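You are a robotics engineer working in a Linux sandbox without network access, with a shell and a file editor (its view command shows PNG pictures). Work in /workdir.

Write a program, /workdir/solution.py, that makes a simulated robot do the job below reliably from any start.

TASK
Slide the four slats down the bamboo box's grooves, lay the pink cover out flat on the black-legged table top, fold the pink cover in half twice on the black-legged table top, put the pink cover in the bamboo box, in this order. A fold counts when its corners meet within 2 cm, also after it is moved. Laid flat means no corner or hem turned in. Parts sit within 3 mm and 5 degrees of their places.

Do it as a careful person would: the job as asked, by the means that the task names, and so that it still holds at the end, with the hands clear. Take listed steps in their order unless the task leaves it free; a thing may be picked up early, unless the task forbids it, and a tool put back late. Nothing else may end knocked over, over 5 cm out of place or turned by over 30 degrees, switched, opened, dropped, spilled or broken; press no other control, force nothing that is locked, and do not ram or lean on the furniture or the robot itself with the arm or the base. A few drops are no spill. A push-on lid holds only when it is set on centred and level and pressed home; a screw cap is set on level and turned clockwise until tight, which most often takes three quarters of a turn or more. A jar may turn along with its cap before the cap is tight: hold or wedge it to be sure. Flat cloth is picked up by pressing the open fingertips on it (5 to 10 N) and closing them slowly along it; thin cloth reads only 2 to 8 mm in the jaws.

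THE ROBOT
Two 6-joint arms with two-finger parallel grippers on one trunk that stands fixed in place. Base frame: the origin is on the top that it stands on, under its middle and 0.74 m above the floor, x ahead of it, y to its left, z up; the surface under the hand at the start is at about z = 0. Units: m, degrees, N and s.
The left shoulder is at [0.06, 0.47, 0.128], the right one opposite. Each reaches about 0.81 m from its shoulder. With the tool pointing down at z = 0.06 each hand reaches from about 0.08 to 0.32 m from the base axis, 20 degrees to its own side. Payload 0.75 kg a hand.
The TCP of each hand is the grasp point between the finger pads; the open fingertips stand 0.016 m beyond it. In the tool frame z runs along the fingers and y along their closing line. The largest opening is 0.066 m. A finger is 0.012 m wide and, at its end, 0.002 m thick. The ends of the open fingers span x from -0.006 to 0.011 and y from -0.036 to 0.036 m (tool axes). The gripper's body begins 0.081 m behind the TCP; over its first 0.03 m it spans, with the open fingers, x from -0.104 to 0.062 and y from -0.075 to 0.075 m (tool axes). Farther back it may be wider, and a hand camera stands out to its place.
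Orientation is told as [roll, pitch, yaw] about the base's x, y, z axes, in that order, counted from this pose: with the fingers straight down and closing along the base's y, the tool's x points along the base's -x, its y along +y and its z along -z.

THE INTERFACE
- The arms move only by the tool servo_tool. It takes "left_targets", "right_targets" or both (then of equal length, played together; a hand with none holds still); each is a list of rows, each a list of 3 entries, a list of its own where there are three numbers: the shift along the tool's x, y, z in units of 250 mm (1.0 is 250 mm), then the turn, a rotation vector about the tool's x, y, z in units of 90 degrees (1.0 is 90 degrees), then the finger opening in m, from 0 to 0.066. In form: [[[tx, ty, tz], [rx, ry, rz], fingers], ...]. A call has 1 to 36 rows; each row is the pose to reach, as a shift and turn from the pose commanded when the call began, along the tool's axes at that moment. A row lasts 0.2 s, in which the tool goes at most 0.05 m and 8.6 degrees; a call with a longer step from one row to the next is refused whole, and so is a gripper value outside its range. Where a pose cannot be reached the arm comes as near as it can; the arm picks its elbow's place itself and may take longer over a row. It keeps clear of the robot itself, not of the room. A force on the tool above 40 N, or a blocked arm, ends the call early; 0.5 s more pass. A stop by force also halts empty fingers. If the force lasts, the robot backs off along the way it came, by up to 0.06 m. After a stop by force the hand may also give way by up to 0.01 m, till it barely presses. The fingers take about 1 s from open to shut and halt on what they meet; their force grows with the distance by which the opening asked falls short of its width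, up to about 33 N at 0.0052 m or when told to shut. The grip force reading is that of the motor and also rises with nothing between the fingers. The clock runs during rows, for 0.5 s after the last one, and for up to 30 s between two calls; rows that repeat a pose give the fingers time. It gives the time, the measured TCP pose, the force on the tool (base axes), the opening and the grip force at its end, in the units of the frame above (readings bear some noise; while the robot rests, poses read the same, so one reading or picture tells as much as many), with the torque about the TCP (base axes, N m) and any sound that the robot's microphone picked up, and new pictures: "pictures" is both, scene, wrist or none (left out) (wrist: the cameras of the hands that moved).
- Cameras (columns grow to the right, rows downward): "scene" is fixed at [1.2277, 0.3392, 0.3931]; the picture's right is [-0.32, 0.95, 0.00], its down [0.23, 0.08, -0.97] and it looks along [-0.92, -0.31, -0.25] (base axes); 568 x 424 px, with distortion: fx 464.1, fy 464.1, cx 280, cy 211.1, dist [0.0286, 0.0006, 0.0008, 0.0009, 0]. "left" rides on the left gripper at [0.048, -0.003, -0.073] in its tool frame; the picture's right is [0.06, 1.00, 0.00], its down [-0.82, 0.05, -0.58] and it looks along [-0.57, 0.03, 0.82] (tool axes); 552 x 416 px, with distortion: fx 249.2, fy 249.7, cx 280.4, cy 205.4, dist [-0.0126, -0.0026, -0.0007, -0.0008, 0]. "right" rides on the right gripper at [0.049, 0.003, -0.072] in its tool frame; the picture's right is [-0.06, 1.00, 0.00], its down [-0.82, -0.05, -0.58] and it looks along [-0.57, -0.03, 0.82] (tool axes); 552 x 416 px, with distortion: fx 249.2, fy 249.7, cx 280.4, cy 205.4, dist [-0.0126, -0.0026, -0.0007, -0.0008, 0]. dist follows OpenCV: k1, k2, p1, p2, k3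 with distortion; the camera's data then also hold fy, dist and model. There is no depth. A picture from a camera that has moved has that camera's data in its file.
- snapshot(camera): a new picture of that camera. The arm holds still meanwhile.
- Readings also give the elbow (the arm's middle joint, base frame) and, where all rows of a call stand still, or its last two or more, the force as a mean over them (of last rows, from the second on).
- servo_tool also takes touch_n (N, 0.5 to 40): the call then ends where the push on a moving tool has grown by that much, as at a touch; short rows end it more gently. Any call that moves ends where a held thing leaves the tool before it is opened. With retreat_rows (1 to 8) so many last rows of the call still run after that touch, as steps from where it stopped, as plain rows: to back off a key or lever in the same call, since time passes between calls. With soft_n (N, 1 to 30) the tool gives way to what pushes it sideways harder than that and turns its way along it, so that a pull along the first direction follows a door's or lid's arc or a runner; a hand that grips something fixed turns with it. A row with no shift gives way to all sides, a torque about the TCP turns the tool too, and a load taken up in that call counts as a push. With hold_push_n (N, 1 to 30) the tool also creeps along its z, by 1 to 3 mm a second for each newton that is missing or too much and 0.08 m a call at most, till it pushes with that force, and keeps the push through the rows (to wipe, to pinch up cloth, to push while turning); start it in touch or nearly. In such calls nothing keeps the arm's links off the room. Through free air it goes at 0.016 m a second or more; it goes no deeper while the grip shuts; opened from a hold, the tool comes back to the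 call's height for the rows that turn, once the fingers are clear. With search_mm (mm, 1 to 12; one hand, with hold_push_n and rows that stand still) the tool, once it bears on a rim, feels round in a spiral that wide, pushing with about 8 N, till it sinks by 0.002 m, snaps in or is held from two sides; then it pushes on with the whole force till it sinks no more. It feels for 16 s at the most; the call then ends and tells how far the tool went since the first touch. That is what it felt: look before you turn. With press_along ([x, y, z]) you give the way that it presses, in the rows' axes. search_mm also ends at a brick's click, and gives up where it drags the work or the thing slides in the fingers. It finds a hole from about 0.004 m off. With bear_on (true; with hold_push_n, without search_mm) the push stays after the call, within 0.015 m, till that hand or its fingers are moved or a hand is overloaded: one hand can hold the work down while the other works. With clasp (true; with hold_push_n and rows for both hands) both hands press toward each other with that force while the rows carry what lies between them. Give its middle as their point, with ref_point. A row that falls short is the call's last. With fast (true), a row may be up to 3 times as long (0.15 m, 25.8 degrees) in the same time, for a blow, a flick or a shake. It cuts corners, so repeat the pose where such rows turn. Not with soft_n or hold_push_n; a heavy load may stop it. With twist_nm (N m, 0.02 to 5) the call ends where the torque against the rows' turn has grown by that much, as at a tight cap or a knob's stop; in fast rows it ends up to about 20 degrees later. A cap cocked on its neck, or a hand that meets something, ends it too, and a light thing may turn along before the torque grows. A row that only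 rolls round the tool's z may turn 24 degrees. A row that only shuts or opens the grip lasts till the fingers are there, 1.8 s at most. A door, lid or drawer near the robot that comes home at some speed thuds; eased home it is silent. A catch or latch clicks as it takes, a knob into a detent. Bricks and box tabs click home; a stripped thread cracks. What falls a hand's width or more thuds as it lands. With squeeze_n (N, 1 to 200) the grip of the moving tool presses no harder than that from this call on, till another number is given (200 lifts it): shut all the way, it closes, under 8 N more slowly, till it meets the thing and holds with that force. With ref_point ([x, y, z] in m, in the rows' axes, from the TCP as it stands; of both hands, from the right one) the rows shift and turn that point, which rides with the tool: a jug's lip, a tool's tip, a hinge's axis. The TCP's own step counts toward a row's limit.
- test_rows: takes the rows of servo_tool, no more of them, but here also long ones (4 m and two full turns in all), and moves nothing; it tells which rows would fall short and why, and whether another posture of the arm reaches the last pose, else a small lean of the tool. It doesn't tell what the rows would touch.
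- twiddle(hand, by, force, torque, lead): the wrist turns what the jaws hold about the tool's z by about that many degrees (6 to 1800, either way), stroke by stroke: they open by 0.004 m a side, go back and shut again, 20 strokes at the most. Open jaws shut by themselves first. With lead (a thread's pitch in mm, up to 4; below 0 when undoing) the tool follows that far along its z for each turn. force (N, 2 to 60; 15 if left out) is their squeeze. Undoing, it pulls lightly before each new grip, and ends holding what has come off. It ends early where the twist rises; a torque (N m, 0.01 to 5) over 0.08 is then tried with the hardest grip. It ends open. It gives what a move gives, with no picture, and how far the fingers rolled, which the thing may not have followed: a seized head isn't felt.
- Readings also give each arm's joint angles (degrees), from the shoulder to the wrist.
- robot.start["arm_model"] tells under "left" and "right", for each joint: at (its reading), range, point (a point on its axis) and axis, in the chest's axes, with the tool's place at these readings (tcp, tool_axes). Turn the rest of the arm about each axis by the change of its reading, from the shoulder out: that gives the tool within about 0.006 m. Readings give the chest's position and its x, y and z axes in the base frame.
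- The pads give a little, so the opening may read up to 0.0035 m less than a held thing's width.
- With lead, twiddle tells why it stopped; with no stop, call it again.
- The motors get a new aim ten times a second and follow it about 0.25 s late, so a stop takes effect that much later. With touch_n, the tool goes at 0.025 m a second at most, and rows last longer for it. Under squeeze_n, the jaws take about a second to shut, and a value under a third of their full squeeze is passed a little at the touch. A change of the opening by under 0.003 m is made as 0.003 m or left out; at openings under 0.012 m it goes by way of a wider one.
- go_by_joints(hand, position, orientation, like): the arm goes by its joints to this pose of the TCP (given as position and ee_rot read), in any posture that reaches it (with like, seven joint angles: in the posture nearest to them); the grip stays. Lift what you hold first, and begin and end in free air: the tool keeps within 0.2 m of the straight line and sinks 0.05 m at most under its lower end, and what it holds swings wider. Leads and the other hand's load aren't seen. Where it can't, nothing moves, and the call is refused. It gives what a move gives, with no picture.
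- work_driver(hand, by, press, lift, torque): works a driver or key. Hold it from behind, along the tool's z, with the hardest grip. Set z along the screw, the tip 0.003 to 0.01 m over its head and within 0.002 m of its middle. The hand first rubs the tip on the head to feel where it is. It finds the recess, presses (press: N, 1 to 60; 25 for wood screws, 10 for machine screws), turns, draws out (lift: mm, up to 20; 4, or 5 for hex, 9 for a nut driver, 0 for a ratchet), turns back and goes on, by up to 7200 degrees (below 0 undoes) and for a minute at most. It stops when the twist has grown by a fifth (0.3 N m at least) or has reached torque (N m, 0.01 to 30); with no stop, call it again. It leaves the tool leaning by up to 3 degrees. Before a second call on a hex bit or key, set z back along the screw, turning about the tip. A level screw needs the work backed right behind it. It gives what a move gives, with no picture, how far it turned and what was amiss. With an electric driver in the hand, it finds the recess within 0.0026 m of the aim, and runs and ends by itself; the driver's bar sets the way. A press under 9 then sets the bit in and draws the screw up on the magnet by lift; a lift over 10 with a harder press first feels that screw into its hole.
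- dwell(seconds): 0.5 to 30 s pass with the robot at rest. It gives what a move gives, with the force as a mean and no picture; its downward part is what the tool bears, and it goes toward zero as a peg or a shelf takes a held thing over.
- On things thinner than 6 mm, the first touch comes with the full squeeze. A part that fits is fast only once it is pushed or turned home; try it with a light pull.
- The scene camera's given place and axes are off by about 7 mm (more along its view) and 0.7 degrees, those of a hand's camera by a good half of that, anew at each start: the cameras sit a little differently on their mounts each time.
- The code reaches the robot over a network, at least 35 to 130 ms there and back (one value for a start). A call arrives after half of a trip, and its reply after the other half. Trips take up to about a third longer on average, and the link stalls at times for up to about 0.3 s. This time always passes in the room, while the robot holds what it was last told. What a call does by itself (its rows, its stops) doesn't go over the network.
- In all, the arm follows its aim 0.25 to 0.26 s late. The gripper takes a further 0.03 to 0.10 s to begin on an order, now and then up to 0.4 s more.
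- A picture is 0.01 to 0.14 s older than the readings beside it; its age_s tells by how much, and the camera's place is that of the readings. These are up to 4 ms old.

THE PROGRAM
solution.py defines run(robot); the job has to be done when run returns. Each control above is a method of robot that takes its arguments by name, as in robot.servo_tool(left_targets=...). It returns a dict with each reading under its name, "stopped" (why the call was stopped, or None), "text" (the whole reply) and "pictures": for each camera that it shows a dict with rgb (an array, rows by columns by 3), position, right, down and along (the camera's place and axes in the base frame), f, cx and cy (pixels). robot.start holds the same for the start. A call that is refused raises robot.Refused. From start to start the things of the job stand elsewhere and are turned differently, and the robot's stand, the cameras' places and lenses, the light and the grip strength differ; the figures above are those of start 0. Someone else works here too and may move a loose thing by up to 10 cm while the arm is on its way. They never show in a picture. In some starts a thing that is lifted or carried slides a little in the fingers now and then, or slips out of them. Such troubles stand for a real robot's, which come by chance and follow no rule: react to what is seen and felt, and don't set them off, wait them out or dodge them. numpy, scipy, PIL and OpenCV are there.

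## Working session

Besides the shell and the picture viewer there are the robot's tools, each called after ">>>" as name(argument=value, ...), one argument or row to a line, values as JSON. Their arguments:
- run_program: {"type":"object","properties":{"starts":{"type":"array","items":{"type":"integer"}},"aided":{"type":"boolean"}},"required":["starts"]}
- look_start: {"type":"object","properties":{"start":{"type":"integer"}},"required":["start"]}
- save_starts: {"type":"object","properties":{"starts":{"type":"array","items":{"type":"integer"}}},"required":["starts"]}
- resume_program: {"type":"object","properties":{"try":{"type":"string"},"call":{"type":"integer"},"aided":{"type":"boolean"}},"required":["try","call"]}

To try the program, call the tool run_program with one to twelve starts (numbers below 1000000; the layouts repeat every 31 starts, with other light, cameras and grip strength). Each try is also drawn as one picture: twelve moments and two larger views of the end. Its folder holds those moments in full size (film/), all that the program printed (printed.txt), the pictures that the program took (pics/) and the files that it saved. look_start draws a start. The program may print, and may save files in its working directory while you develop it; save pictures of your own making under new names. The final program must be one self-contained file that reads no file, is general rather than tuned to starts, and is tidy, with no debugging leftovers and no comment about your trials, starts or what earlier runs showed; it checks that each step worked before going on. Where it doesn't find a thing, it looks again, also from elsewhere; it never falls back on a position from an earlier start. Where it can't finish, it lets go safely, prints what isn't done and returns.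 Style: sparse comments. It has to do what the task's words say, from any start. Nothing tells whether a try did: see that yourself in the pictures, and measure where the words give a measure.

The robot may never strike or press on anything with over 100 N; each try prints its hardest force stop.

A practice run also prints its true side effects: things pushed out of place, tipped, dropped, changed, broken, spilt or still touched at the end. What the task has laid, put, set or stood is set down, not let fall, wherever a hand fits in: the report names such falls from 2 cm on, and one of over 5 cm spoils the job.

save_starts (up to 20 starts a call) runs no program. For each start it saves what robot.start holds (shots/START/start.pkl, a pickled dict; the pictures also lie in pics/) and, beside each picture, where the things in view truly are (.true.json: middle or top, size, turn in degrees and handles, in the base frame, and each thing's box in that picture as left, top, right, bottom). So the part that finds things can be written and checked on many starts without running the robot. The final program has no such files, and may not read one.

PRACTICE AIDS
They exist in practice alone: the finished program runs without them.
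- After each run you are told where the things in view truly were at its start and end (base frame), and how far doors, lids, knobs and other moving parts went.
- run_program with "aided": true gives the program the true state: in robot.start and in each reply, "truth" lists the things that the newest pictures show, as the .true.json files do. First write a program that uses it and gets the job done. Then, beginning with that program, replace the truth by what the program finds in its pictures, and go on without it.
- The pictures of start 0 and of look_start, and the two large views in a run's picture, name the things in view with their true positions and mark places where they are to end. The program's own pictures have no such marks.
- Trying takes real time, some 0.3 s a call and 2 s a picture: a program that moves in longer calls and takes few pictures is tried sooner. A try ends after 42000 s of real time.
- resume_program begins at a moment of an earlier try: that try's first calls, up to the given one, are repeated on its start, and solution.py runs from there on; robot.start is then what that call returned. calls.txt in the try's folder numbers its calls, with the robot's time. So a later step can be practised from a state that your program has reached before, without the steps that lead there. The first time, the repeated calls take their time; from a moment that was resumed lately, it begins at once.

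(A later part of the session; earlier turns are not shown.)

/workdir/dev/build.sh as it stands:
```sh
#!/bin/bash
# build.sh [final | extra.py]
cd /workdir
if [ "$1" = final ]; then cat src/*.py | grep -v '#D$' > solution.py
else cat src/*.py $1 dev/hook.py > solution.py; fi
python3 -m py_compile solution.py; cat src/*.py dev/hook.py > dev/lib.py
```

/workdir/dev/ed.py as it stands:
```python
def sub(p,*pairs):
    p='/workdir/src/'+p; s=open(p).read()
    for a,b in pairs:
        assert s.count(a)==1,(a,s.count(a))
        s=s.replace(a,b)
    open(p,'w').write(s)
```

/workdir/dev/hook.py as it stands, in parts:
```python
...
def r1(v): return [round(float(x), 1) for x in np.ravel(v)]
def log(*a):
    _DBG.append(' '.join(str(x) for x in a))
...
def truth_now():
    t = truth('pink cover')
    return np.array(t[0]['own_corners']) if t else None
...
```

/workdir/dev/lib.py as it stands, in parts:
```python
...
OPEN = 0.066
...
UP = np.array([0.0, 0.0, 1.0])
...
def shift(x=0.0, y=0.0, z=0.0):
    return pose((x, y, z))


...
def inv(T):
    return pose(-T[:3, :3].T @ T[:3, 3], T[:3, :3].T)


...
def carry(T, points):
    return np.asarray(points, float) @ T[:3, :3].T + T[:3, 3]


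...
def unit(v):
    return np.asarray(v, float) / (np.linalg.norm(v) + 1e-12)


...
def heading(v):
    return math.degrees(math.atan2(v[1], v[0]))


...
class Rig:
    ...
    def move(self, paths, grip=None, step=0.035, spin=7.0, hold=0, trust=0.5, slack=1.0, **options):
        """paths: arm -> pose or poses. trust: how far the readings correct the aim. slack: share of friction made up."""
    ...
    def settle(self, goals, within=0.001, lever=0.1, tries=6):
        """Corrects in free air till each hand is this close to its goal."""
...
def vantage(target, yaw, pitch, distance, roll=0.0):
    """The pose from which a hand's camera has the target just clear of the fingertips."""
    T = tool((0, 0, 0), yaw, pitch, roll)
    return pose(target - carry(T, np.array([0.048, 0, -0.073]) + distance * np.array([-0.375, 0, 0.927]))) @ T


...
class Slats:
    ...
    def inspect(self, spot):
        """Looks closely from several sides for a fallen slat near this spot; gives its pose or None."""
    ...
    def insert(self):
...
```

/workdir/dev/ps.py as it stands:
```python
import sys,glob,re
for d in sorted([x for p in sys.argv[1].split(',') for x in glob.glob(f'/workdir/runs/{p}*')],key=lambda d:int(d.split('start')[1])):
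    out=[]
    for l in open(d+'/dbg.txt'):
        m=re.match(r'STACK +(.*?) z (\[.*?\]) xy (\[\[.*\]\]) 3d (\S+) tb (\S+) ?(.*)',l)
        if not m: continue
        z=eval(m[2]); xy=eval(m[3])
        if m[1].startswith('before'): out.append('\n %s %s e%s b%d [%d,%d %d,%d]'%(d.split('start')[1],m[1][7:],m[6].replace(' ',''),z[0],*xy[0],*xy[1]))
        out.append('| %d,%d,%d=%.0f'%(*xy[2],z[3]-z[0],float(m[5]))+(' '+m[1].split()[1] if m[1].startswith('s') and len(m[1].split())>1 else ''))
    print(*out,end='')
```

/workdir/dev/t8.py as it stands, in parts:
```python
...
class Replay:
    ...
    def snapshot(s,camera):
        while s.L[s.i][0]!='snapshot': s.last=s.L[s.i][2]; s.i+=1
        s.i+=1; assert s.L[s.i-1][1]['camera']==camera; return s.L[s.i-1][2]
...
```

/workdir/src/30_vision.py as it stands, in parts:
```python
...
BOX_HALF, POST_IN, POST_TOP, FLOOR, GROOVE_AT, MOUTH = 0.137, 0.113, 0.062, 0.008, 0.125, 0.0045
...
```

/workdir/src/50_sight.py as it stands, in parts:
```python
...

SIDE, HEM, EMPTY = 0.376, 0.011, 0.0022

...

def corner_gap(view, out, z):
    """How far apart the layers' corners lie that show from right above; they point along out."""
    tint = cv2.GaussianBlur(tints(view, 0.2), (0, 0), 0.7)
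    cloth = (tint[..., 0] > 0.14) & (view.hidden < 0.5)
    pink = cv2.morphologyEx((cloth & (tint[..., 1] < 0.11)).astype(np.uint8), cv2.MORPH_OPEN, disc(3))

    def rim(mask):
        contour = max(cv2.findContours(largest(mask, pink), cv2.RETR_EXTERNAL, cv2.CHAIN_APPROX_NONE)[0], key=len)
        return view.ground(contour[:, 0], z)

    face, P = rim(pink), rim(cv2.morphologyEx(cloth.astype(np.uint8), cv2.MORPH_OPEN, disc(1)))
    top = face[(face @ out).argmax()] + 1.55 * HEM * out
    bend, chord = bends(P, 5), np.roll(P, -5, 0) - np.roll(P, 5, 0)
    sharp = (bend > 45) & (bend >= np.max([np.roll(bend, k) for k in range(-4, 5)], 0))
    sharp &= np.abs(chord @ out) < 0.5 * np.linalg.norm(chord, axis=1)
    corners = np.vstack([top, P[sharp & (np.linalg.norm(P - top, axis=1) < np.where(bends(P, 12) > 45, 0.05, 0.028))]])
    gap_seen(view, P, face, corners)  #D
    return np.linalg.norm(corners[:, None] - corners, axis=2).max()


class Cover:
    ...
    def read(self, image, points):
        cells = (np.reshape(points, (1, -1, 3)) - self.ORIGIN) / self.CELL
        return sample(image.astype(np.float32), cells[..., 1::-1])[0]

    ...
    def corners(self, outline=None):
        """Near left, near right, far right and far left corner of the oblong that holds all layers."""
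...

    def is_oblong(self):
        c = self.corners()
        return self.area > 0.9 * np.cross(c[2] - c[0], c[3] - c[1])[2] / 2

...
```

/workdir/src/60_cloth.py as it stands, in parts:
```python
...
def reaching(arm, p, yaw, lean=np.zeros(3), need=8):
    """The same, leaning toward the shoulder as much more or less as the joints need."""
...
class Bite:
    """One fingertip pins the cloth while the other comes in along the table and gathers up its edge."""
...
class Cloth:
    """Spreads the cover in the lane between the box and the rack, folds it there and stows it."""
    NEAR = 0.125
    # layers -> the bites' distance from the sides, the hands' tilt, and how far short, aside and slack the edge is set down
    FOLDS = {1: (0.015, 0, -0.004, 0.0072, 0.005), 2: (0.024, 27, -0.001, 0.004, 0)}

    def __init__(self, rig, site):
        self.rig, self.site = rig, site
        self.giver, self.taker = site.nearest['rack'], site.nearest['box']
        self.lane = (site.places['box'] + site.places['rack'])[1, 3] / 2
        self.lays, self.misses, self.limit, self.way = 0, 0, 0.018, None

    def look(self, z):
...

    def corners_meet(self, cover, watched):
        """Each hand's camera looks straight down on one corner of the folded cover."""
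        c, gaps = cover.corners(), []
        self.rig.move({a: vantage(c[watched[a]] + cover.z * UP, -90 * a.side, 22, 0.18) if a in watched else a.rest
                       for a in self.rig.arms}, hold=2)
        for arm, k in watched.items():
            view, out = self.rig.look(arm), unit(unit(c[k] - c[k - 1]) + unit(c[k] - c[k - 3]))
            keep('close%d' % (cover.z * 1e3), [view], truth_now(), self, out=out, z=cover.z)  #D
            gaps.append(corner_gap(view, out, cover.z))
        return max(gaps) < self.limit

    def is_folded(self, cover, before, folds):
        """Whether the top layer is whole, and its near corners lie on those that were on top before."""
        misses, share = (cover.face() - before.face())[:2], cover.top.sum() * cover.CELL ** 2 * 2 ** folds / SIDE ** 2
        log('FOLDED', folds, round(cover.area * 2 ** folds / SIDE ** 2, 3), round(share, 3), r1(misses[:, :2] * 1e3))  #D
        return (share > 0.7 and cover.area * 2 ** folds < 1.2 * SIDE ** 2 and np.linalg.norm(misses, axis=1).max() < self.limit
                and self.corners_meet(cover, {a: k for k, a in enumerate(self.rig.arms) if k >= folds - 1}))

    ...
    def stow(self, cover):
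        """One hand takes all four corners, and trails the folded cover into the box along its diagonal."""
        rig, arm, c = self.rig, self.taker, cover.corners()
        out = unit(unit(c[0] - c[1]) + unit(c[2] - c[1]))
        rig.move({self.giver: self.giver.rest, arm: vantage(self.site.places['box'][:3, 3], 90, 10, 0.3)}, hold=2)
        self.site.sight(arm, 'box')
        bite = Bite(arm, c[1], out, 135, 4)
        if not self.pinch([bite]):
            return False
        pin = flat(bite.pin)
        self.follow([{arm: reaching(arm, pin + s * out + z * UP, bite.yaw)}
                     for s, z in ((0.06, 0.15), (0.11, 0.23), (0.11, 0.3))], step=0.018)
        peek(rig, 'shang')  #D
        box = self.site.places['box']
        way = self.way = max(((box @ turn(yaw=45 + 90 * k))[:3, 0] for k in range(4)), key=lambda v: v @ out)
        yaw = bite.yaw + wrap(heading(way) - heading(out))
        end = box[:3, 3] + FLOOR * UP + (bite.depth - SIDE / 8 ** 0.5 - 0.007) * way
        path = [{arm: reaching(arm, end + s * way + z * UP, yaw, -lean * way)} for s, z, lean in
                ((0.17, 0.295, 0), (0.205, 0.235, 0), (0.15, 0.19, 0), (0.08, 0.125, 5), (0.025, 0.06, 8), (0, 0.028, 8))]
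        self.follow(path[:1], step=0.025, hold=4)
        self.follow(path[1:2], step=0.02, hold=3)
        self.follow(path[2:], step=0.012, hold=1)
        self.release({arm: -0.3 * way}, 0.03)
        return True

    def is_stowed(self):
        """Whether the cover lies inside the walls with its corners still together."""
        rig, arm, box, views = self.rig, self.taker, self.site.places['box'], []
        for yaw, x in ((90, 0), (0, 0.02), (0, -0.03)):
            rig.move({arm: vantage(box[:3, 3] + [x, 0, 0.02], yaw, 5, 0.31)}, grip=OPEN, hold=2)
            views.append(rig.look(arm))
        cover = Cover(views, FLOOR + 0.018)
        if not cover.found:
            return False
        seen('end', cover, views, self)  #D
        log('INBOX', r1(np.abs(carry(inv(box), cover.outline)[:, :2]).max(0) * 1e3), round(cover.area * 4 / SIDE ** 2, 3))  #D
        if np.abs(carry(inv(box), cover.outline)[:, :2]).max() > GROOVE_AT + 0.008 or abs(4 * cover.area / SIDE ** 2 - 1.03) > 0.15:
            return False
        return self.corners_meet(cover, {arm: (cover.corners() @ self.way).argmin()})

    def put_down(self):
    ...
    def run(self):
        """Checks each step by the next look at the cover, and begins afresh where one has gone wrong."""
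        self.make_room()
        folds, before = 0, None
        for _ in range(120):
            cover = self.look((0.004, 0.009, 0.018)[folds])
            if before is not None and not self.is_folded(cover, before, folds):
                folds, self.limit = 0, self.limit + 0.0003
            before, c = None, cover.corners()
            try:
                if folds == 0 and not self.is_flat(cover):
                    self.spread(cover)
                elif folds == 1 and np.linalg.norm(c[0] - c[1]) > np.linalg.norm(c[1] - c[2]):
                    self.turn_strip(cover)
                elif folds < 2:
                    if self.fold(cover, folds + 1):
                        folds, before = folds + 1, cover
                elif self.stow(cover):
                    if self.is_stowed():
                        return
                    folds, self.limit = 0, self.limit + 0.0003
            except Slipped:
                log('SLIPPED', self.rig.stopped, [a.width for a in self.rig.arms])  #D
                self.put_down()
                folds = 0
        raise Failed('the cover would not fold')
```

>>> run_program(
  starts=[1,2,4,5,6,7,8,9],
  aided=true,
)

```text
start 1: the program ran to its end; ended at 554 s after 273 calls; force stops 0; side effects: none; picture: runs/081_start1/film.png
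truly, at the start (base frame, m): side slat middle [0.386, 0.354, 0.034], turned -4.0 degrees; side slat middle [0.383, 0.304, 0.034], turned -4.0 degrees; side slat middle [0.379, 0.254, 0.034], turned -4.0 degrees; side slat middle [0.376, 0.204, 0.034], turned -4.0 degrees; pink cover middle [0.355, -0.059, 0.021], its own corners [[0.281, 0.054, 0.04], [0.318, -0.106, 0.003], [0.369, -0.193, 0.003], [0.449, 0.079, 0.01]], 32% lying open; black-legged table top top [0.29, -0.05, 0.0], turned -90.0 degrees; bamboo box top [0.305, -0.4, 0.009], turned 0.0 degrees; bamboo box middle [0.305, -0.4, 0.031], turned -90.0 degrees; yellow t-shirt middle [0.594, -0.5, 0.035], its own corners (two of the hem, then the upper outer ends) [[0.513, -0.495, 0.002], [0.589, -0.477, 0.001], [0.61, -0.598, 0.001], [0.533, -0.427, 0.003]], the middle of its top edge [0.686, -0.552, 0.002], 17% lying open; slat insert middle [0.381, 0.279, 0.012], turned -94.0 degrees
truly, at the end (base frame, m): side slat middle [0.386, 0.354, 0.034], turned -4.0 degrees; side slat middle [0.383, 0.304, 0.034], turned -4.0 degrees; side slat middle [0.379, 0.254, 0.034], turned -4.0 degrees; side slat middle [0.376, 0.204, 0.034], turned -4.0 degrees; pink cover middle [0.296, -0.398, 0.021], its own corners [[0.212, -0.488, 0.029], [0.204, -0.489, 0.021], [0.202, -0.478, 0.018], [0.209, -0.491, 0.012]], 26% lying open; black-legged table top top [0.29, -0.05, 0.0], turned -90.0 degrees; bamboo box top [0.302, -0.399, 0.009], turned 1.0 degrees; bamboo box middle [0.302, -0.399, 0.031], turned -89.0 degrees; slat insert middle [0.381, 0.279, 0.012], turned -94.0 degrees; yellow t-shirt middle [0.594, -0.5, 0.035], its own corners (two of the hem, then the upper outer ends) [[0.513, -0.495, 0.002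], [0.589, -0.477, 0.001], [0.61, -0.598, 0.001], [0.533, -0.427, 0.003]], the middle of its top edge [0.686, -0.552, 0.002], 17% lying open

start 2: the program ran to its end; ended at 335 s after 167 calls; force stops 0; side effects: none; picture: runs/081_start2/film.png
truly, at the start (base frame, m): side slat middle [0.296, 0.347, 0.034], turned 19.0 degrees; side slat middle [0.313, 0.3, 0.034], turned 19.0 degrees; side slat middle [0.329, 0.252, 0.034], turned 19.0 degrees; side slat middle [0.345, 0.205, 0.034], turned 19.0 degrees; pink cover middle [0.355, -0.059, 0.021], its own corners [[0.281, 0.054, 0.04], [0.318, -0.106, 0.003], [0.369, -0.193, 0.003], [0.449, 0.079, 0.01]], 32% lying open; black-legged table top top [0.29, -0.05, 0.0], turned -90.0 degrees; bamboo box top [0.305, -0.4, 0.009], turned 0.0 degrees; slat insert middle [0.321, 0.276, 0.012], turned -71.0 degrees; bamboo box middle [0.305, -0.4, 0.031], turned -90.0 degrees; yellow t-shirt middle [0.594, -0.5, 0.035], its own corners (two of the hem, then the upper outer ends) [[0.513, -0.495, 0.002], [0.589, -0.477, 0.001], [0.61, -0.598, 0.001], [0.533, -0.427, 0.003]], the middle of its top edge [0.686, -0.552, 0.002], 17% lying open
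truly, at the end (base frame, m): side slat middle [0.296, 0.383, 0.034], turned 19.0 degrees; side slat middle [0.312, 0.335, 0.034], turned 19.0 degrees; side slat middle [0.328, 0.288, 0.034], turned 19.0 degrees; side slat middle [0.344, 0.241, 0.034], turned 19.0 degrees; pink cover middle [0.305, -0.398, 0.021], its own corners [[0.219, -0.492, 0.012], [0.226, -0.487, 0.03], [0.207, -0.484, 0.021], [0.213, -0.49, 0.019]], 26% lying open; black-legged table top top [0.29, -0.05, 0.0], turned -90.0 degrees; bamboo box top [0.305, -0.4, 0.009], turned 0.0 degrees; bamboo box middle [0.305, -0.4, 0.031], turned -90.0 degrees; slat insert middle [0.32, 0.312, 0.012], turned -71.0 degrees; yellow t-shirt middle [0.594, -0.5, 0.035], its own corners (two of the hem, then the upper outer ends) [[0.513, -0.495, 0.002], [0.589, -0.477, 0.001], [0.61, -0.598, 0.001], [0.533, -0.427, 0.003]], the middle of its top edge [0.686, -0.552, 0.002], 17% lying open

start 4: the program ran to its end; ended at 339 s after 186 calls; force stops 0; side effects: none; picture: runs/081_start4/film.png
truly, at the start (base frame, m): side slat middle [0.367, 0.349, 0.034], turned -6.0 degrees; side slat middle [0.361, 0.299, 0.034], turned -6.0 degrees; side slat middle [0.356, 0.249, 0.034], turned -6.0 degrees; side slat middle [0.351, 0.2, 0.034], turned -6.0 degrees; pink cover middle [0.355, -0.059, 0.021], its own corners [[0.281, 0.054, 0.04], [0.318, -0.106, 0.003], [0.369, -0.193, 0.003], [0.449, 0.079, 0.01]], 32% lying open; black-legged table top top [0.29, -0.05, 0.0], turned -90.0 degrees; bamboo box top [0.305, -0.4, 0.009], turned 0.0 degrees; slat insert middle [0.359, 0.274, 0.012], turned -96.0 degrees; bamboo box middle [0.305, -0.4, 0.031], turned -90.0 degrees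; yellow t-shirt middle [0.594, -0.5, 0.035], its own corners (two of the hem, then the upper outer ends) [[0.513, -0.495, 0.002], [0.589, -0.477, 0.001], [0.61, -0.598, 0.001], [0.533, -0.427, 0.003]], the middle of its top edge [0.686, -0.552, 0.002], 17% lying open
truly, at the end (base frame, m): side slat middle [0.366, 0.361, 0.034], turned -6.0 degrees; side slat middle [0.361, 0.312, 0.034], turned -6.0 degrees; side slat middle [0.356, 0.262, 0.034], turned -6.0 degrees; side slat middle [0.351, 0.212, 0.034], turned -6.0 degrees; pink cover middle [0.303, -0.399, 0.021], its own corners [[0.207, -0.48, 0.017], [0.21, -0.489, 0.023], [0.22, -0.492, 0.029], [0.208, -0.488, 0.012]], 26% lying open; black-legged table top top [0.29, -0.05, 0.0], turned -90.0 degrees; bamboo box top [0.305, -0.4, 0.009], turned 0.0 degrees; bamboo box middle [0.305, -0.4, 0.031], turned -90.0 degrees; slat insert middle [0.359, 0.287, 0.012], turned -96.0 degrees; yellow t-shirt middle [0.594, -0.5, 0.035], its own corners (two of the hem, then the upper outer ends) [[0.513, -0.495, 0.002], [0.589, -0.477, 0.001], [0.61, -0.598, 0.001], [0.533, -0.427, 0.003]], the middle of its top edge [0.686, -0.552, 0.002], 17% lying open

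start 5: the program ran to its end; ended at 307 s after 170 calls; force stops 0; side effects: none; picture: runs/081_start5/film.png
truly, at the start (base frame, m): side slat middle [0.361, 0.353, 0.034], turned -9.0 degrees; side slat middle [0.353, 0.304, 0.034], turned -9.0 degrees; side slat middle [0.344, 0.254, 0.034], turned -9.0 degrees; side slat middle [0.336, 0.205, 0.034], turned -9.0 degrees; pink cover middle [0.355, -0.059, 0.021], its own corners [[0.281, 0.054, 0.04], [0.318, -0.106, 0.003], [0.369, -0.193, 0.003], [0.449, 0.079, 0.01]], 32% lying open; bamboo box top [0.305, -0.4, 0.009], turned 0.0 degrees; slat insert middle [0.348, 0.279, 0.012], turned -99.0 degrees; bamboo box middle [0.305, -0.4, 0.031], turned -90.0 degrees; yellow t-shirt middle [0.594, -0.5, 0.035], its own corners (two of the hem, then the upper outer ends) [[0.513, -0.495, 0.002], [0.589, -0.477, 0.001], [0.61, -0.598, 0.001], [0.533, -0.427, 0.003]], the middle of its top edge [0.686, -0.552, 0.002], 17% lying open
truly, at the end (base frame, m): side slat middle [0.36, 0.367, 0.034], turned -9.0 degrees; side slat middle [0.351, 0.318, 0.034], turned -9.0 degrees; side slat middle [0.343, 0.268, 0.034], turned -9.0 degrees; side slat middle [0.335, 0.219, 0.034], turned -9.0 degrees; pink cover middle [0.309, -0.406, 0.021], its own corners [[0.217, -0.49, 0.012], [0.221, -0.497, 0.03], [0.209, -0.485, 0.02], [0.214, -0.49, 0.018]], 26% lying open; black-legged table top top [0.29, -0.05, 0.0], turned -90.0 degrees; bamboo box top [0.305, -0.4, 0.009], turned 0.0 degrees; bamboo box middle [0.305, -0.4, 0.031], turned -90.0 degrees; slat insert middle [0.347, 0.293, 0.012], turned -99.0 degrees; yellow t-shirt middle [0.594, -0.5, 0.035], its own corners (two of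 the hem, then the upper outer ends) [[0.513, -0.495, 0.002], [0.589, -0.477, 0.001], [0.61, -0.598, 0.001], [0.533, -0.427, 0.003]], the middle of its top edge [0.686, -0.552, 0.002], 17% lying open

start 6: the program ran to its end; ended at 312 s after 165 calls; force stops 0; side effects: none; picture: runs/081_start6/film.png
truly, at the start (base frame, m): side slat middle [0.316, 0.343, 0.034], turned 3.0 degrees; side slat middle [0.319, 0.293, 0.034], turned 3.0 degrees; side slat middle [0.322, 0.243, 0.034], turned 3.0 degrees; side slat middle [0.324, 0.193, 0.034], turned 3.0 degrees; pink cover middle [0.355, -0.059, 0.021], its own corners [[0.281, 0.054, 0.04], [0.318, -0.106, 0.003], [0.369, -0.193, 0.003], [0.449, 0.079, 0.01]], 32% lying open; black-legged table top top [0.29, -0.05, 0.0], turned -90.0 degrees; bamboo box top [0.305, -0.4, 0.009], turned 0.0 degrees; bamboo box middle [0.305, -0.4, 0.031], turned -90.0 degrees; yellow t-shirt middle [0.594, -0.5, 0.035], its own corners (two of the hem, then the upper outer ends) [[0.513, -0.495, 0.002], [0.589, -0.477, 0.001], [0.61, -0.598, 0.001], [0.533, -0.427, 0.003]], the middle of its top edge [0.686, -0.552, 0.002], 17% lying open; slat insert middle [0.32, 0.268, 0.012], turned -87.0 degrees
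truly, at the end (base frame, m): side slat middle [0.316, 0.357, 0.034], turned 3.0 degrees; side slat middle [0.319, 0.307, 0.034], turned 3.0 degrees; side slat middle [0.321, 0.257, 0.034], turned 3.0 degrees; side slat middle [0.324, 0.207, 0.034], turned 3.0 degrees; pink cover middle [0.309, -0.403, 0.022], its own corners [[0.218, -0.478, 0.012], [0.22, -0.488, 0.029], [0.205, -0.484, 0.021], [0.21, -0.483, 0.016]], 26% lying open; black-legged table top top [0.29, -0.05, 0.0], turned -90.0 degrees; bamboo box top [0.305, -0.4, 0.009], turned 0.0 degrees; bamboo box middle [0.305, -0.4, 0.031], turned -90.0 degrees; slat insert middle [0.32, 0.282, 0.012], turned -87.0 degrees; yellow t-shirt middle [0.594, -0.5, 0.035], its own corners (two of the hem, then the upper outer ends) [[0.513, -0.495, 0.002], [0.589, -0.477, 0.001], [0.61, -0.598, 0.001], [0.533, -0.427, 0.003]], the middle of its top edge [0.686, -0.552, 0.002], 17% lying open

start 7: the program ran to its end; ended at 310 s after 165 calls; force stops 0; side effects: none; picture: runs/081_start7/film.png
truly, at the start (base frame, m): side slat middle [0.324, 0.357, 0.034], turned -5.0 degrees; side slat middle [0.32, 0.308, 0.034], turned -5.0 degrees; side slat middle [0.316, 0.258, 0.034], turned -5.0 degrees; side slat middle [0.312, 0.208, 0.034], turned -5.0 degrees; pink cover middle [0.355, -0.059, 0.021], its own corners [[0.281, 0.054, 0.04], [0.318, -0.106, 0.003], [0.369, -0.193, 0.003], [0.449, 0.079, 0.01]], 32% lying open; bamboo box top [0.305, -0.4, 0.009], turned 0.0 degrees; bamboo box middle [0.305, -0.4, 0.031], turned -90.0 degrees; yellow t-shirt middle [0.594, -0.5, 0.035], its own corners (two of the hem, then the upper outer ends) [[0.513, -0.495, 0.002], [0.589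, -0.477, 0.001], [0.61, -0.598, 0.001], [0.533, -0.427, 0.003]], the middle of its top edge [0.686, -0.552, 0.002], 17% lying open; slat insert middle [0.318, 0.283, 0.012], turned -95.0 degrees
truly, at the end (base frame, m): side slat middle [0.324, 0.357, 0.034], turned -5.0 degrees; side slat middle [0.32, 0.308, 0.034], turned -5.0 degrees; side slat middle [0.316, 0.258, 0.034], turned -5.0 degrees; side slat middle [0.312, 0.208, 0.034], turned -5.0 degrees; pink cover middle [0.305, -0.405, 0.022], its own corners [[0.215, -0.485, 0.012], [0.222, -0.49, 0.029], [0.205, -0.49, 0.021], [0.21, -0.491, 0.016]], 26% lying open; black-legged table top top [0.29, -0.05, 0.0], turned -90.0 degrees; bamboo box top [0.305, -0.4, 0.009], turned 0.0 degrees; bamboo box middle [0.305, -0.4, 0.031], turned -90.0 degrees; slat insert middle [0.318, 0.283, 0.012], turned -95.0 degrees; yellow t-shirt middle [0.594, -0.5, 0.035], its own corners (two of the hem, then the upper outer ends) [[0.513, -0.495, 0.002], [0.589, -0.477, 0.001], [0.61, -0.598, 0.001], [0.533, -0.427, 0.003]], the middle of its top edge [0.686, -0.552, 0.002], 17% lying open

start 8: the program ran to its end; ended at 343 s after 178 calls; force stops 0; side effects: none; picture: runs/081_start8/film.png
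truly, at the start (base frame, m): side slat middle [0.313, 0.353, 0.034], turned 14.0 degrees; side slat middle [0.325, 0.304, 0.034], turned 14.0 degrees; side slat middle [0.336, 0.256, 0.034], turned 14.0 degrees; side slat middle [0.348, 0.207, 0.034], turned 14.0 degrees; pink cover middle [0.355, -0.059, 0.021], its own corners [[0.281, 0.054, 0.04], [0.318, -0.106, 0.003], [0.369, -0.193, 0.003], [0.449, 0.079, 0.01]], 32% lying open; bamboo box top [0.305, -0.4, 0.009], turned 0.0 degrees; slat insert middle [0.331, 0.28, 0.012], turned -76.0 degrees; bamboo box middle [0.305, -0.4, 0.031], turned -90.0 degrees; yellow t-shirt middle [0.594, -0.5, 0.035], its own corners (two of the hem, then the upper outer ends) [[0.513, -0.495, 0.002], [0.589, -0.477, 0.001], [0.61, -0.598, 0.001], [0.533, -0.427, 0.003]], the middle of its top edge [0.686, -0.552, 0.002], 17% lying open
truly, at the end (base frame, m): side slat middle [0.313, 0.377, 0.034], turned 13.0 degrees; side slat middle [0.325, 0.328, 0.034], turned 13.0 degrees; side slat middle [0.336, 0.28, 0.034], turned 13.0 degrees; side slat middle [0.347, 0.231, 0.034], turned 13.0 degrees; pink cover middle [0.309, -0.405, 0.02], its own corners [[0.21, -0.488, 0.018], [0.211, -0.497, 0.025], [0.228, -0.496, 0.029], [0.223, -0.489, 0.012]], 27% lying open; black-legged table top top [0.29, -0.05, 0.0], turned -90.0 degrees; bamboo box top [0.305, -0.4, 0.009], turned 0.0 degrees; bamboo box middle [0.305, -0.4, 0.031], turned -90.0 degrees; slat insert middle [0.33, 0.304, 0.012], turned -77.0 degrees; yellow t-shirt middle [0.594, -0.5, 0.035], its own corners (two of the hem, then the upper outer ends) [[0.513, -0.495, 0.002], [0.589, -0.477, 0.001], [0.61, -0.598, 0.001], [0.533, -0.427, 0.003]], the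 middle of its top edge [0.686, -0.552, 0.002], 17% lying open

start 9: the program ran to its end; ended at 311 s after 168 calls; force stops 0; side effects: none; picture: runs/081_start9/film.png
truly, at the start (base frame, m): side slat middle [0.268, 0.339, 0.034], turned 24.0 degrees; side slat middle [0.289, 0.293, 0.034], turned 24.0 degrees; side slat middle [0.309, 0.248, 0.034], turned 24.0 degrees; side slat middle [0.33, 0.202, 0.034], turned 24.0 degrees; pink cover middle [0.355, -0.059, 0.021], its own corners [[0.281, 0.054, 0.04], [0.318, -0.106, 0.003], [0.369, -0.193, 0.003], [0.449, 0.079, 0.01]], 32% lying open; bamboo box top [0.305, -0.4, 0.009], turned 0.0 degrees; bamboo box middle [0.305, -0.4, 0.031], turned -90.0 degrees; slat insert middle [0.299, 0.271, 0.012], turned -66.0 degrees; yellow t-shirt middle [0.594, -0.5, 0.035], its own corners (two of the hem, then the upper outer ends) [[0.513, -0.495, 0.002], [0.589, -0.477, 0.001], [0.61, -0.598, 0.001], [0.533, -0.427, 0.003]], the middle of its top edge [0.686, -0.552, 0.002], 17% lying open
truly, at the end (base frame, m): side slat middle [0.265, 0.373, 0.034], turned 25.0 degrees; side slat middle [0.286, 0.327, 0.034], turned 25.0 degrees; side slat middle [0.307, 0.282, 0.034], turned 25.0 degrees; side slat middle [0.328, 0.236, 0.034], turned 25.0 degrees; pink cover middle [0.302, -0.404, 0.022], its own corners [[0.215, -0.484, 0.012], [0.224, -0.501, 0.028], [0.206, -0.498, 0.021], [0.21, -0.49, 0.017]], 26% lying open; black-legged table top top [0.29, -0.05, 0.0], turned -90.0 degrees; bamboo box top [0.305, -0.4, 0.009], turned 0.0 degrees; bamboo box middle [0.305, -0.4, 0.031], turned -90.0 degrees; slat insert middle [0.297, 0.305, 0.012], turned -65.0 degrees;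 yellow t-shirt middle [0.594, -0.5, 0.035], its own corners (two of the hem, then the upper outer ends) [[0.513, -0.495, 0.002], [0.589, -0.477, 0.001], [0.61, -0.598, 0.001], [0.533, -0.427, 0.003]], the middle of its top edge [0.686, -0.552, 0.002], 17% lying open
```

```bash
cd /workdir; python3 dev/ps.py 081
```

```text
 1 14 e[1.8,-2.9] b3 [-3,10 -1,0] | 4,-2,22=22 | 5,0,20=21 f9 | 4,0,19=19 f3 | 8,1,29=30 f3 | 9,5,28=30 f10 
 1 14 e[-1.3,-5.0] b12 [-5,14 -3,5] | 3,3,16=17 | 3,3,16=17 f11 | 3,2,16=16 f3 | 4,4,28=29 f15 | 8,7,31=33 f11 | 10,8,29=32 f22 | 11,11,28=32 f29
 2 14 e[7.4,0.3] b5 [-7,1 -13,5] | 1,4,22=22 | 4,5,27=28 f6 | 7,7,26=28 f12 | 9,9,24=27 f15 | 10,9,24=28 f16 
 2 14 e[8.0,1.6] b13 [-8,1 -10,7] | 5,4,19=20 | 4,3,24=24 f19 | 6,5,21=22 f25 | 9,8,22=25 f36 | 10,10,22=26 f37 | 14,12,30=35 f40 | 14,15,24=32 f25
 4 14 e[-1.0,0.0] b3 [3,6 6,-2] | 12,-4,24=27 | 12,-3,20=24 f19 | 12,-2,20=23 f5 | 11,-3,18=21 f8 | 11,-5,17=21 f13 
 4 14 e[0.7,-0.5] b12 [-1,6 1,0] | 8,-4,19=21 | 9,-4,18=20 f4 | 12,-2,31=33 f2 | 17,2,34=38 f6 | 18,3,33=38 f18 | 20,5,31=37 f22 | 22,6,28=36 f35
 5 22 e[-7.2,0.8] b3 [-5,-1 -9,0] | 4,-4,22=23 | 5,-5,25=26 f13 | 8,-1,28=29 f6 | 5,-3,18=19 f8 | 6,-4,17=18 f12 
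 5 22 e[-6.5,0.7] b12 [-4,0 -7,4] | 7,-2,19=20 | 7,-4,18=20 f3 | 7,-4,24=25 f5 | 6,-5,17=19 f10 | 5,-7,16=18 f18 | 4,-7,16=18 f27 | 4,-7,18=20 f31
 6 22 e[-1.2,2.2] b3 [-2,-2 -4,0] | 6,-5,23=24 | 6,-4,24=25 f10 | 7,-2,25=26 f6 | 9,1,25=27 f7 | 6,-3,18=19 f13 
 6 22 e[0.9,1.8] b12 [-8,-4 -11,-3] | 0,-8,19=21 | 1,-8,29=30 f3 | 5,-6,30=31 f4 | 7,-4,31=32 f7 | 3,-8,18=20 f21 | 5,-6,19=20 f29 | 8,-4,21=23 f31
 7 14 e[-2.4,-1.8] b5 [-3,-1 -5,2] | 7,1,22=23 | 4,0,17=18 f3 | 6,2,29=30 f5 | 8,4,28=29 f11 | 5,1,17=18 f12 
 7 14 e[-2.1,0.8] b12 [-7,-7 -10,-3] | 2,-6,19=20 | 1,-8,17=19 f3 | 6,-6,31=32 f4 | 9,-2,34=35 f5 | 11,1,35=37 f8 | 13,2,31=34 f26 | 15,4,29=33 f29
 8 14 e[3.8,-3.2] b4 [-3,2 -8,1] | 9,-1,19=21 | 8,-1,17=19 f8 | 10,1,26=28 f6 | 13,3,27=30 f11 | 15,4,25=29 f18 
 8 14 e[-3.9,-3.7] b12 [-14,2 -12,-3] | 3,-6,19=20 | 2,-6,17=18 f3 | 6,-4,30=31 f6 | 9,0,33=34 f5 | 12,1,32=34 f19 | 13,4,31=34 f25 | 15,5,30=34 f29
 9 14 e[-0.8,1.5] b4 [-3,-1 -11,-3] | 3,-5,23=24 | 2,-5,18=19 f2 | 5,-2,27=28 f3 | 3,-5,17=18 f6 | 6,-4,18=19 f14 
 9 14 e[-0.5,1.2] b12 [-5,-5 -8,-10] | 7,-13,19=24 | 6,-14,18=24 f2 | 7,-15,24=29 f3 | 12,-11,28=32 f5 | 15,-8,30=34 f7 | 11,-14,17=25 f20 | 9,-17,16=25 f29
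```

```bash
cd /workdir && cp -r src old/src_ctx13a && grep -n "POST_IN\b.*=\|FLOOR.*=" src/30_vision.py | head -3; python3 - <<'E'
import sys; sys.path.insert(0,'dev')
from ed import sub
sub('50_sight.py',
('SIDE, HEM, EMPTY = 0.376, 0.011, 0.0022','SIDE, HEM, STACK, EMPTY = 0.376, 0.011, 0.018, 0.0022'),
('''def corner_gap(view, out, z):
    """How far apart the layers' corners lie that show from right above; they point along out."""''',
'''def layer_corners(view, out, z):
    """The layers' corners that show from right above, the top one first; they point along out."""'''),
('''    return np.linalg.norm(corners[:, None] - corners, axis=2).max()
''','''    return corners
'''),
('''    def is_oblong(self):''','''    def outward(self, k):
        """The way that this corner points."""
        c = self.corners()
        return unit(unit(c[k] - c[k - 1]) + unit(c[k] - c[k - 3]))

    def is_oblong(self):'''))
s=open('src/60_cloth.py').read()
a=s.index('    def corners_meet'); b=s.index('    def is_folded')
s=s[:a]+'''    def inspect(self, cover, watched):
        """Each hand's camera looks straight down on one corner of the folded cover."""
        c = cover.corners()
        self.rig.move({a: vantage(c[watched[a]] + cover.z * UP, -90 * a.side, 22, 0.18) if a in watched else a.rest
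                       for a in self.rig.arms}, grip=OPEN, hold=2)
        return [layer_corners(self.rig.look(a), cover.outward(k), cover.z) for a, k in watched.items()]

    def corners_meet(self, cover, watched):
        return all(np.linalg.norm(P[:, None] - P, axis=2).max() < self.limit for P in self.inspect(cover, watched))

    def pat(self, cover, k):
        """Presses the curled top corner down onto the others with the slanting back of a finger."""
        rig, arm, out = self.rig, self.taker, cover.outward(k)
        tip = self.inspect(cover, {arm: k})[0][0] - STACK * UP
        stack(rig, 'before %d' % (cover.z * 1e3), tip)  #D
        for spot in tip + np.outer((0.012, 0.009, 0.006), out):
            if not POST_IN - 0.01 < np.abs(carry(inv(self.site.places['box']), spot)[:2]).max() < BOX_HALF + 0.02:
                high, low = (reaching(arm, spot + z * UP, heading(out) - 90, -15 * out) for z in (0.055, 0.002))
                rig.move({arm: [shift(z=0.03) @ high, high]}, grip=0.0)
                rig.settle({arm: high}, 0.0015, tries=3)
                rig.move({arm: [low, low, low, high]}, step=0.006)
                stack(rig, 's')  #D
        rig.move({arm: shift(z=0.05) @ arm.goal})

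'''+s[b:]
open('src/60_cloth.py','w').write(s)
sub('60_cloth.py',
('''        rig, arm, c = self.rig, self.taker, cover.corners()
        out = unit(unit(c[0] - c[1]) + unit(c[2] - c[1]))
''','''        rig, arm, out = self.rig, self.taker, -cover.outward(1)
'''),
('Bite(arm, c[1], out, 135, 4)','Bite(arm, cover.corners()[1], out, 135, 4)'),
('''    def is_stowed(self):
        """Whether the cover lies inside the walls with its corners still together."""''',
'''    def neaten(self):
        """Pats the corners down again, and tells whether they are still together and the cover lies inside the walls."""'''),
('FLOOR + 0.018)','FLOOR + STACK)'),
('''        return self.corners_meet(cover, {arm: (cover.corners() @ self.way).argmin()})
''','''        corner = (cover.corners() @ self.way).argmin()
        self.pat(cover, corner)
        return self.corners_meet(cover, {arm: corner})
'''),
('(0.004, 0.009, 0.018)[folds]','(0.004, 0.009, STACK)[folds]'),
('''                elif self.stow(cover):
                    if self.is_stowed():
                        return
                    folds, self.limit = 0, self.limit + 0.0003
''','''                else:
                    self.pat(cover, 1)
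                    if self.stow(cover):
                        if self.neaten():
                            return
                        folds, self.limit = 0, self.limit + 0.0003
'''),
('2: (0.024, 27, -0.001, 0.004, 0)','2: (0.024, 27, -0.002, 0.005, 0)'))
E
cat >> dev/hook.py <<'E'
def stack(rig, tag, tip=None):
    if 'truth' not in rig.robot.start: return
    rig.robot.snapshot(camera='scene')
    c = truth_now()
    if c is None: return
    c = c * 1e3; c = c[np.argsort(c[:, 2])]
    log('STACK', tag, 'z', c[:, 2].round().astype(int).tolist(), 'xy', (c[1:, :2] - c[0, :2]).round().astype(int).tolist(), '3d %.1f' % np.linalg.norm(c[:, None] - c, axis=2).max(), 'tb %.1f' % np.linalg.norm(c[0] - c[3]), '' if tip is None else r1(tip[:2] * 1e3 - c[3, :2]))
E
grep -n "def ground" -A8 src/30_vision.py; grep -n "hidden" src/30_vision.py | head; cat > exp/quiet.py <<'E'
_run1 = run
def run(robot):
    globals()['peek'] = lambda *a, **k: None
    _run1(robot)
E
dev/build.sh exp/quiet.py
```

```text
71:BOX_HALF, POST_IN, POST_TOP, FLOOR, GROOVE_AT, MOUTH = 0.137, 0.113, 0.062, 0.008, 0.125, 0.0045
126:    shape.block((0, 0, FLOOR / 2), (2 * BOX_HALF, 2 * BOX_HALF, FLOOR), foot=True)
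146:    shape.block((0, 0, FLOOR / 2), (2 * RACK_HALF[0], 2 * RACK_HALF[1], FLOOR), foot=True)
55:    def ground(self, uv, z=0.0):
56-        d = self.rays(uv)
57-        return self.T[:3, 3] + d * ((z - self.T[2, 3]) / np.minimum(d[:, 2], -1e-3))[:, None]
58-
59-    def inside(self, uv, border=3):
60-        return ((uv > border) & (uv < [self.width - 1 - border, self.height - 1 - border])).all(-1)
61-
62-    def doubt(self, T, mm, degrees):
63-        """An uncertainty of the hand's pose, expressed as one of a thing at pose T."""
31:        self.hidden = np.zeros((self.height, self.width), np.float32)
34:            cv2.fillConvexPoly(self.hidden, cv2.convexHull((C[:, :2] / C[:, 2:]).astype(np.int32)), 1)
35:        self.hidden = cv2.dilate(self.hidden, disc(3))
197:        ok = shape.visible(carry(inv(self.T), view.T[:3, 3])) & view.inside(uv) & (sample(view.hidden, uv[None])[0] < 0.01)
208:        g *= sample(view.hidden, line[:, 2:-2]) < 0.01
233:    gx, gy = (sample(cv2.Sobel(smooth, cv2.CV_32F, *d) / 8 * (1 - view.hidden)[..., None], uv, cv2.BORDER_CONSTANT)
265:        edge = np.clip((across - 1.5 * along - 0.025) / 0.05, 0, 1) * (1 - view.hidden)
```

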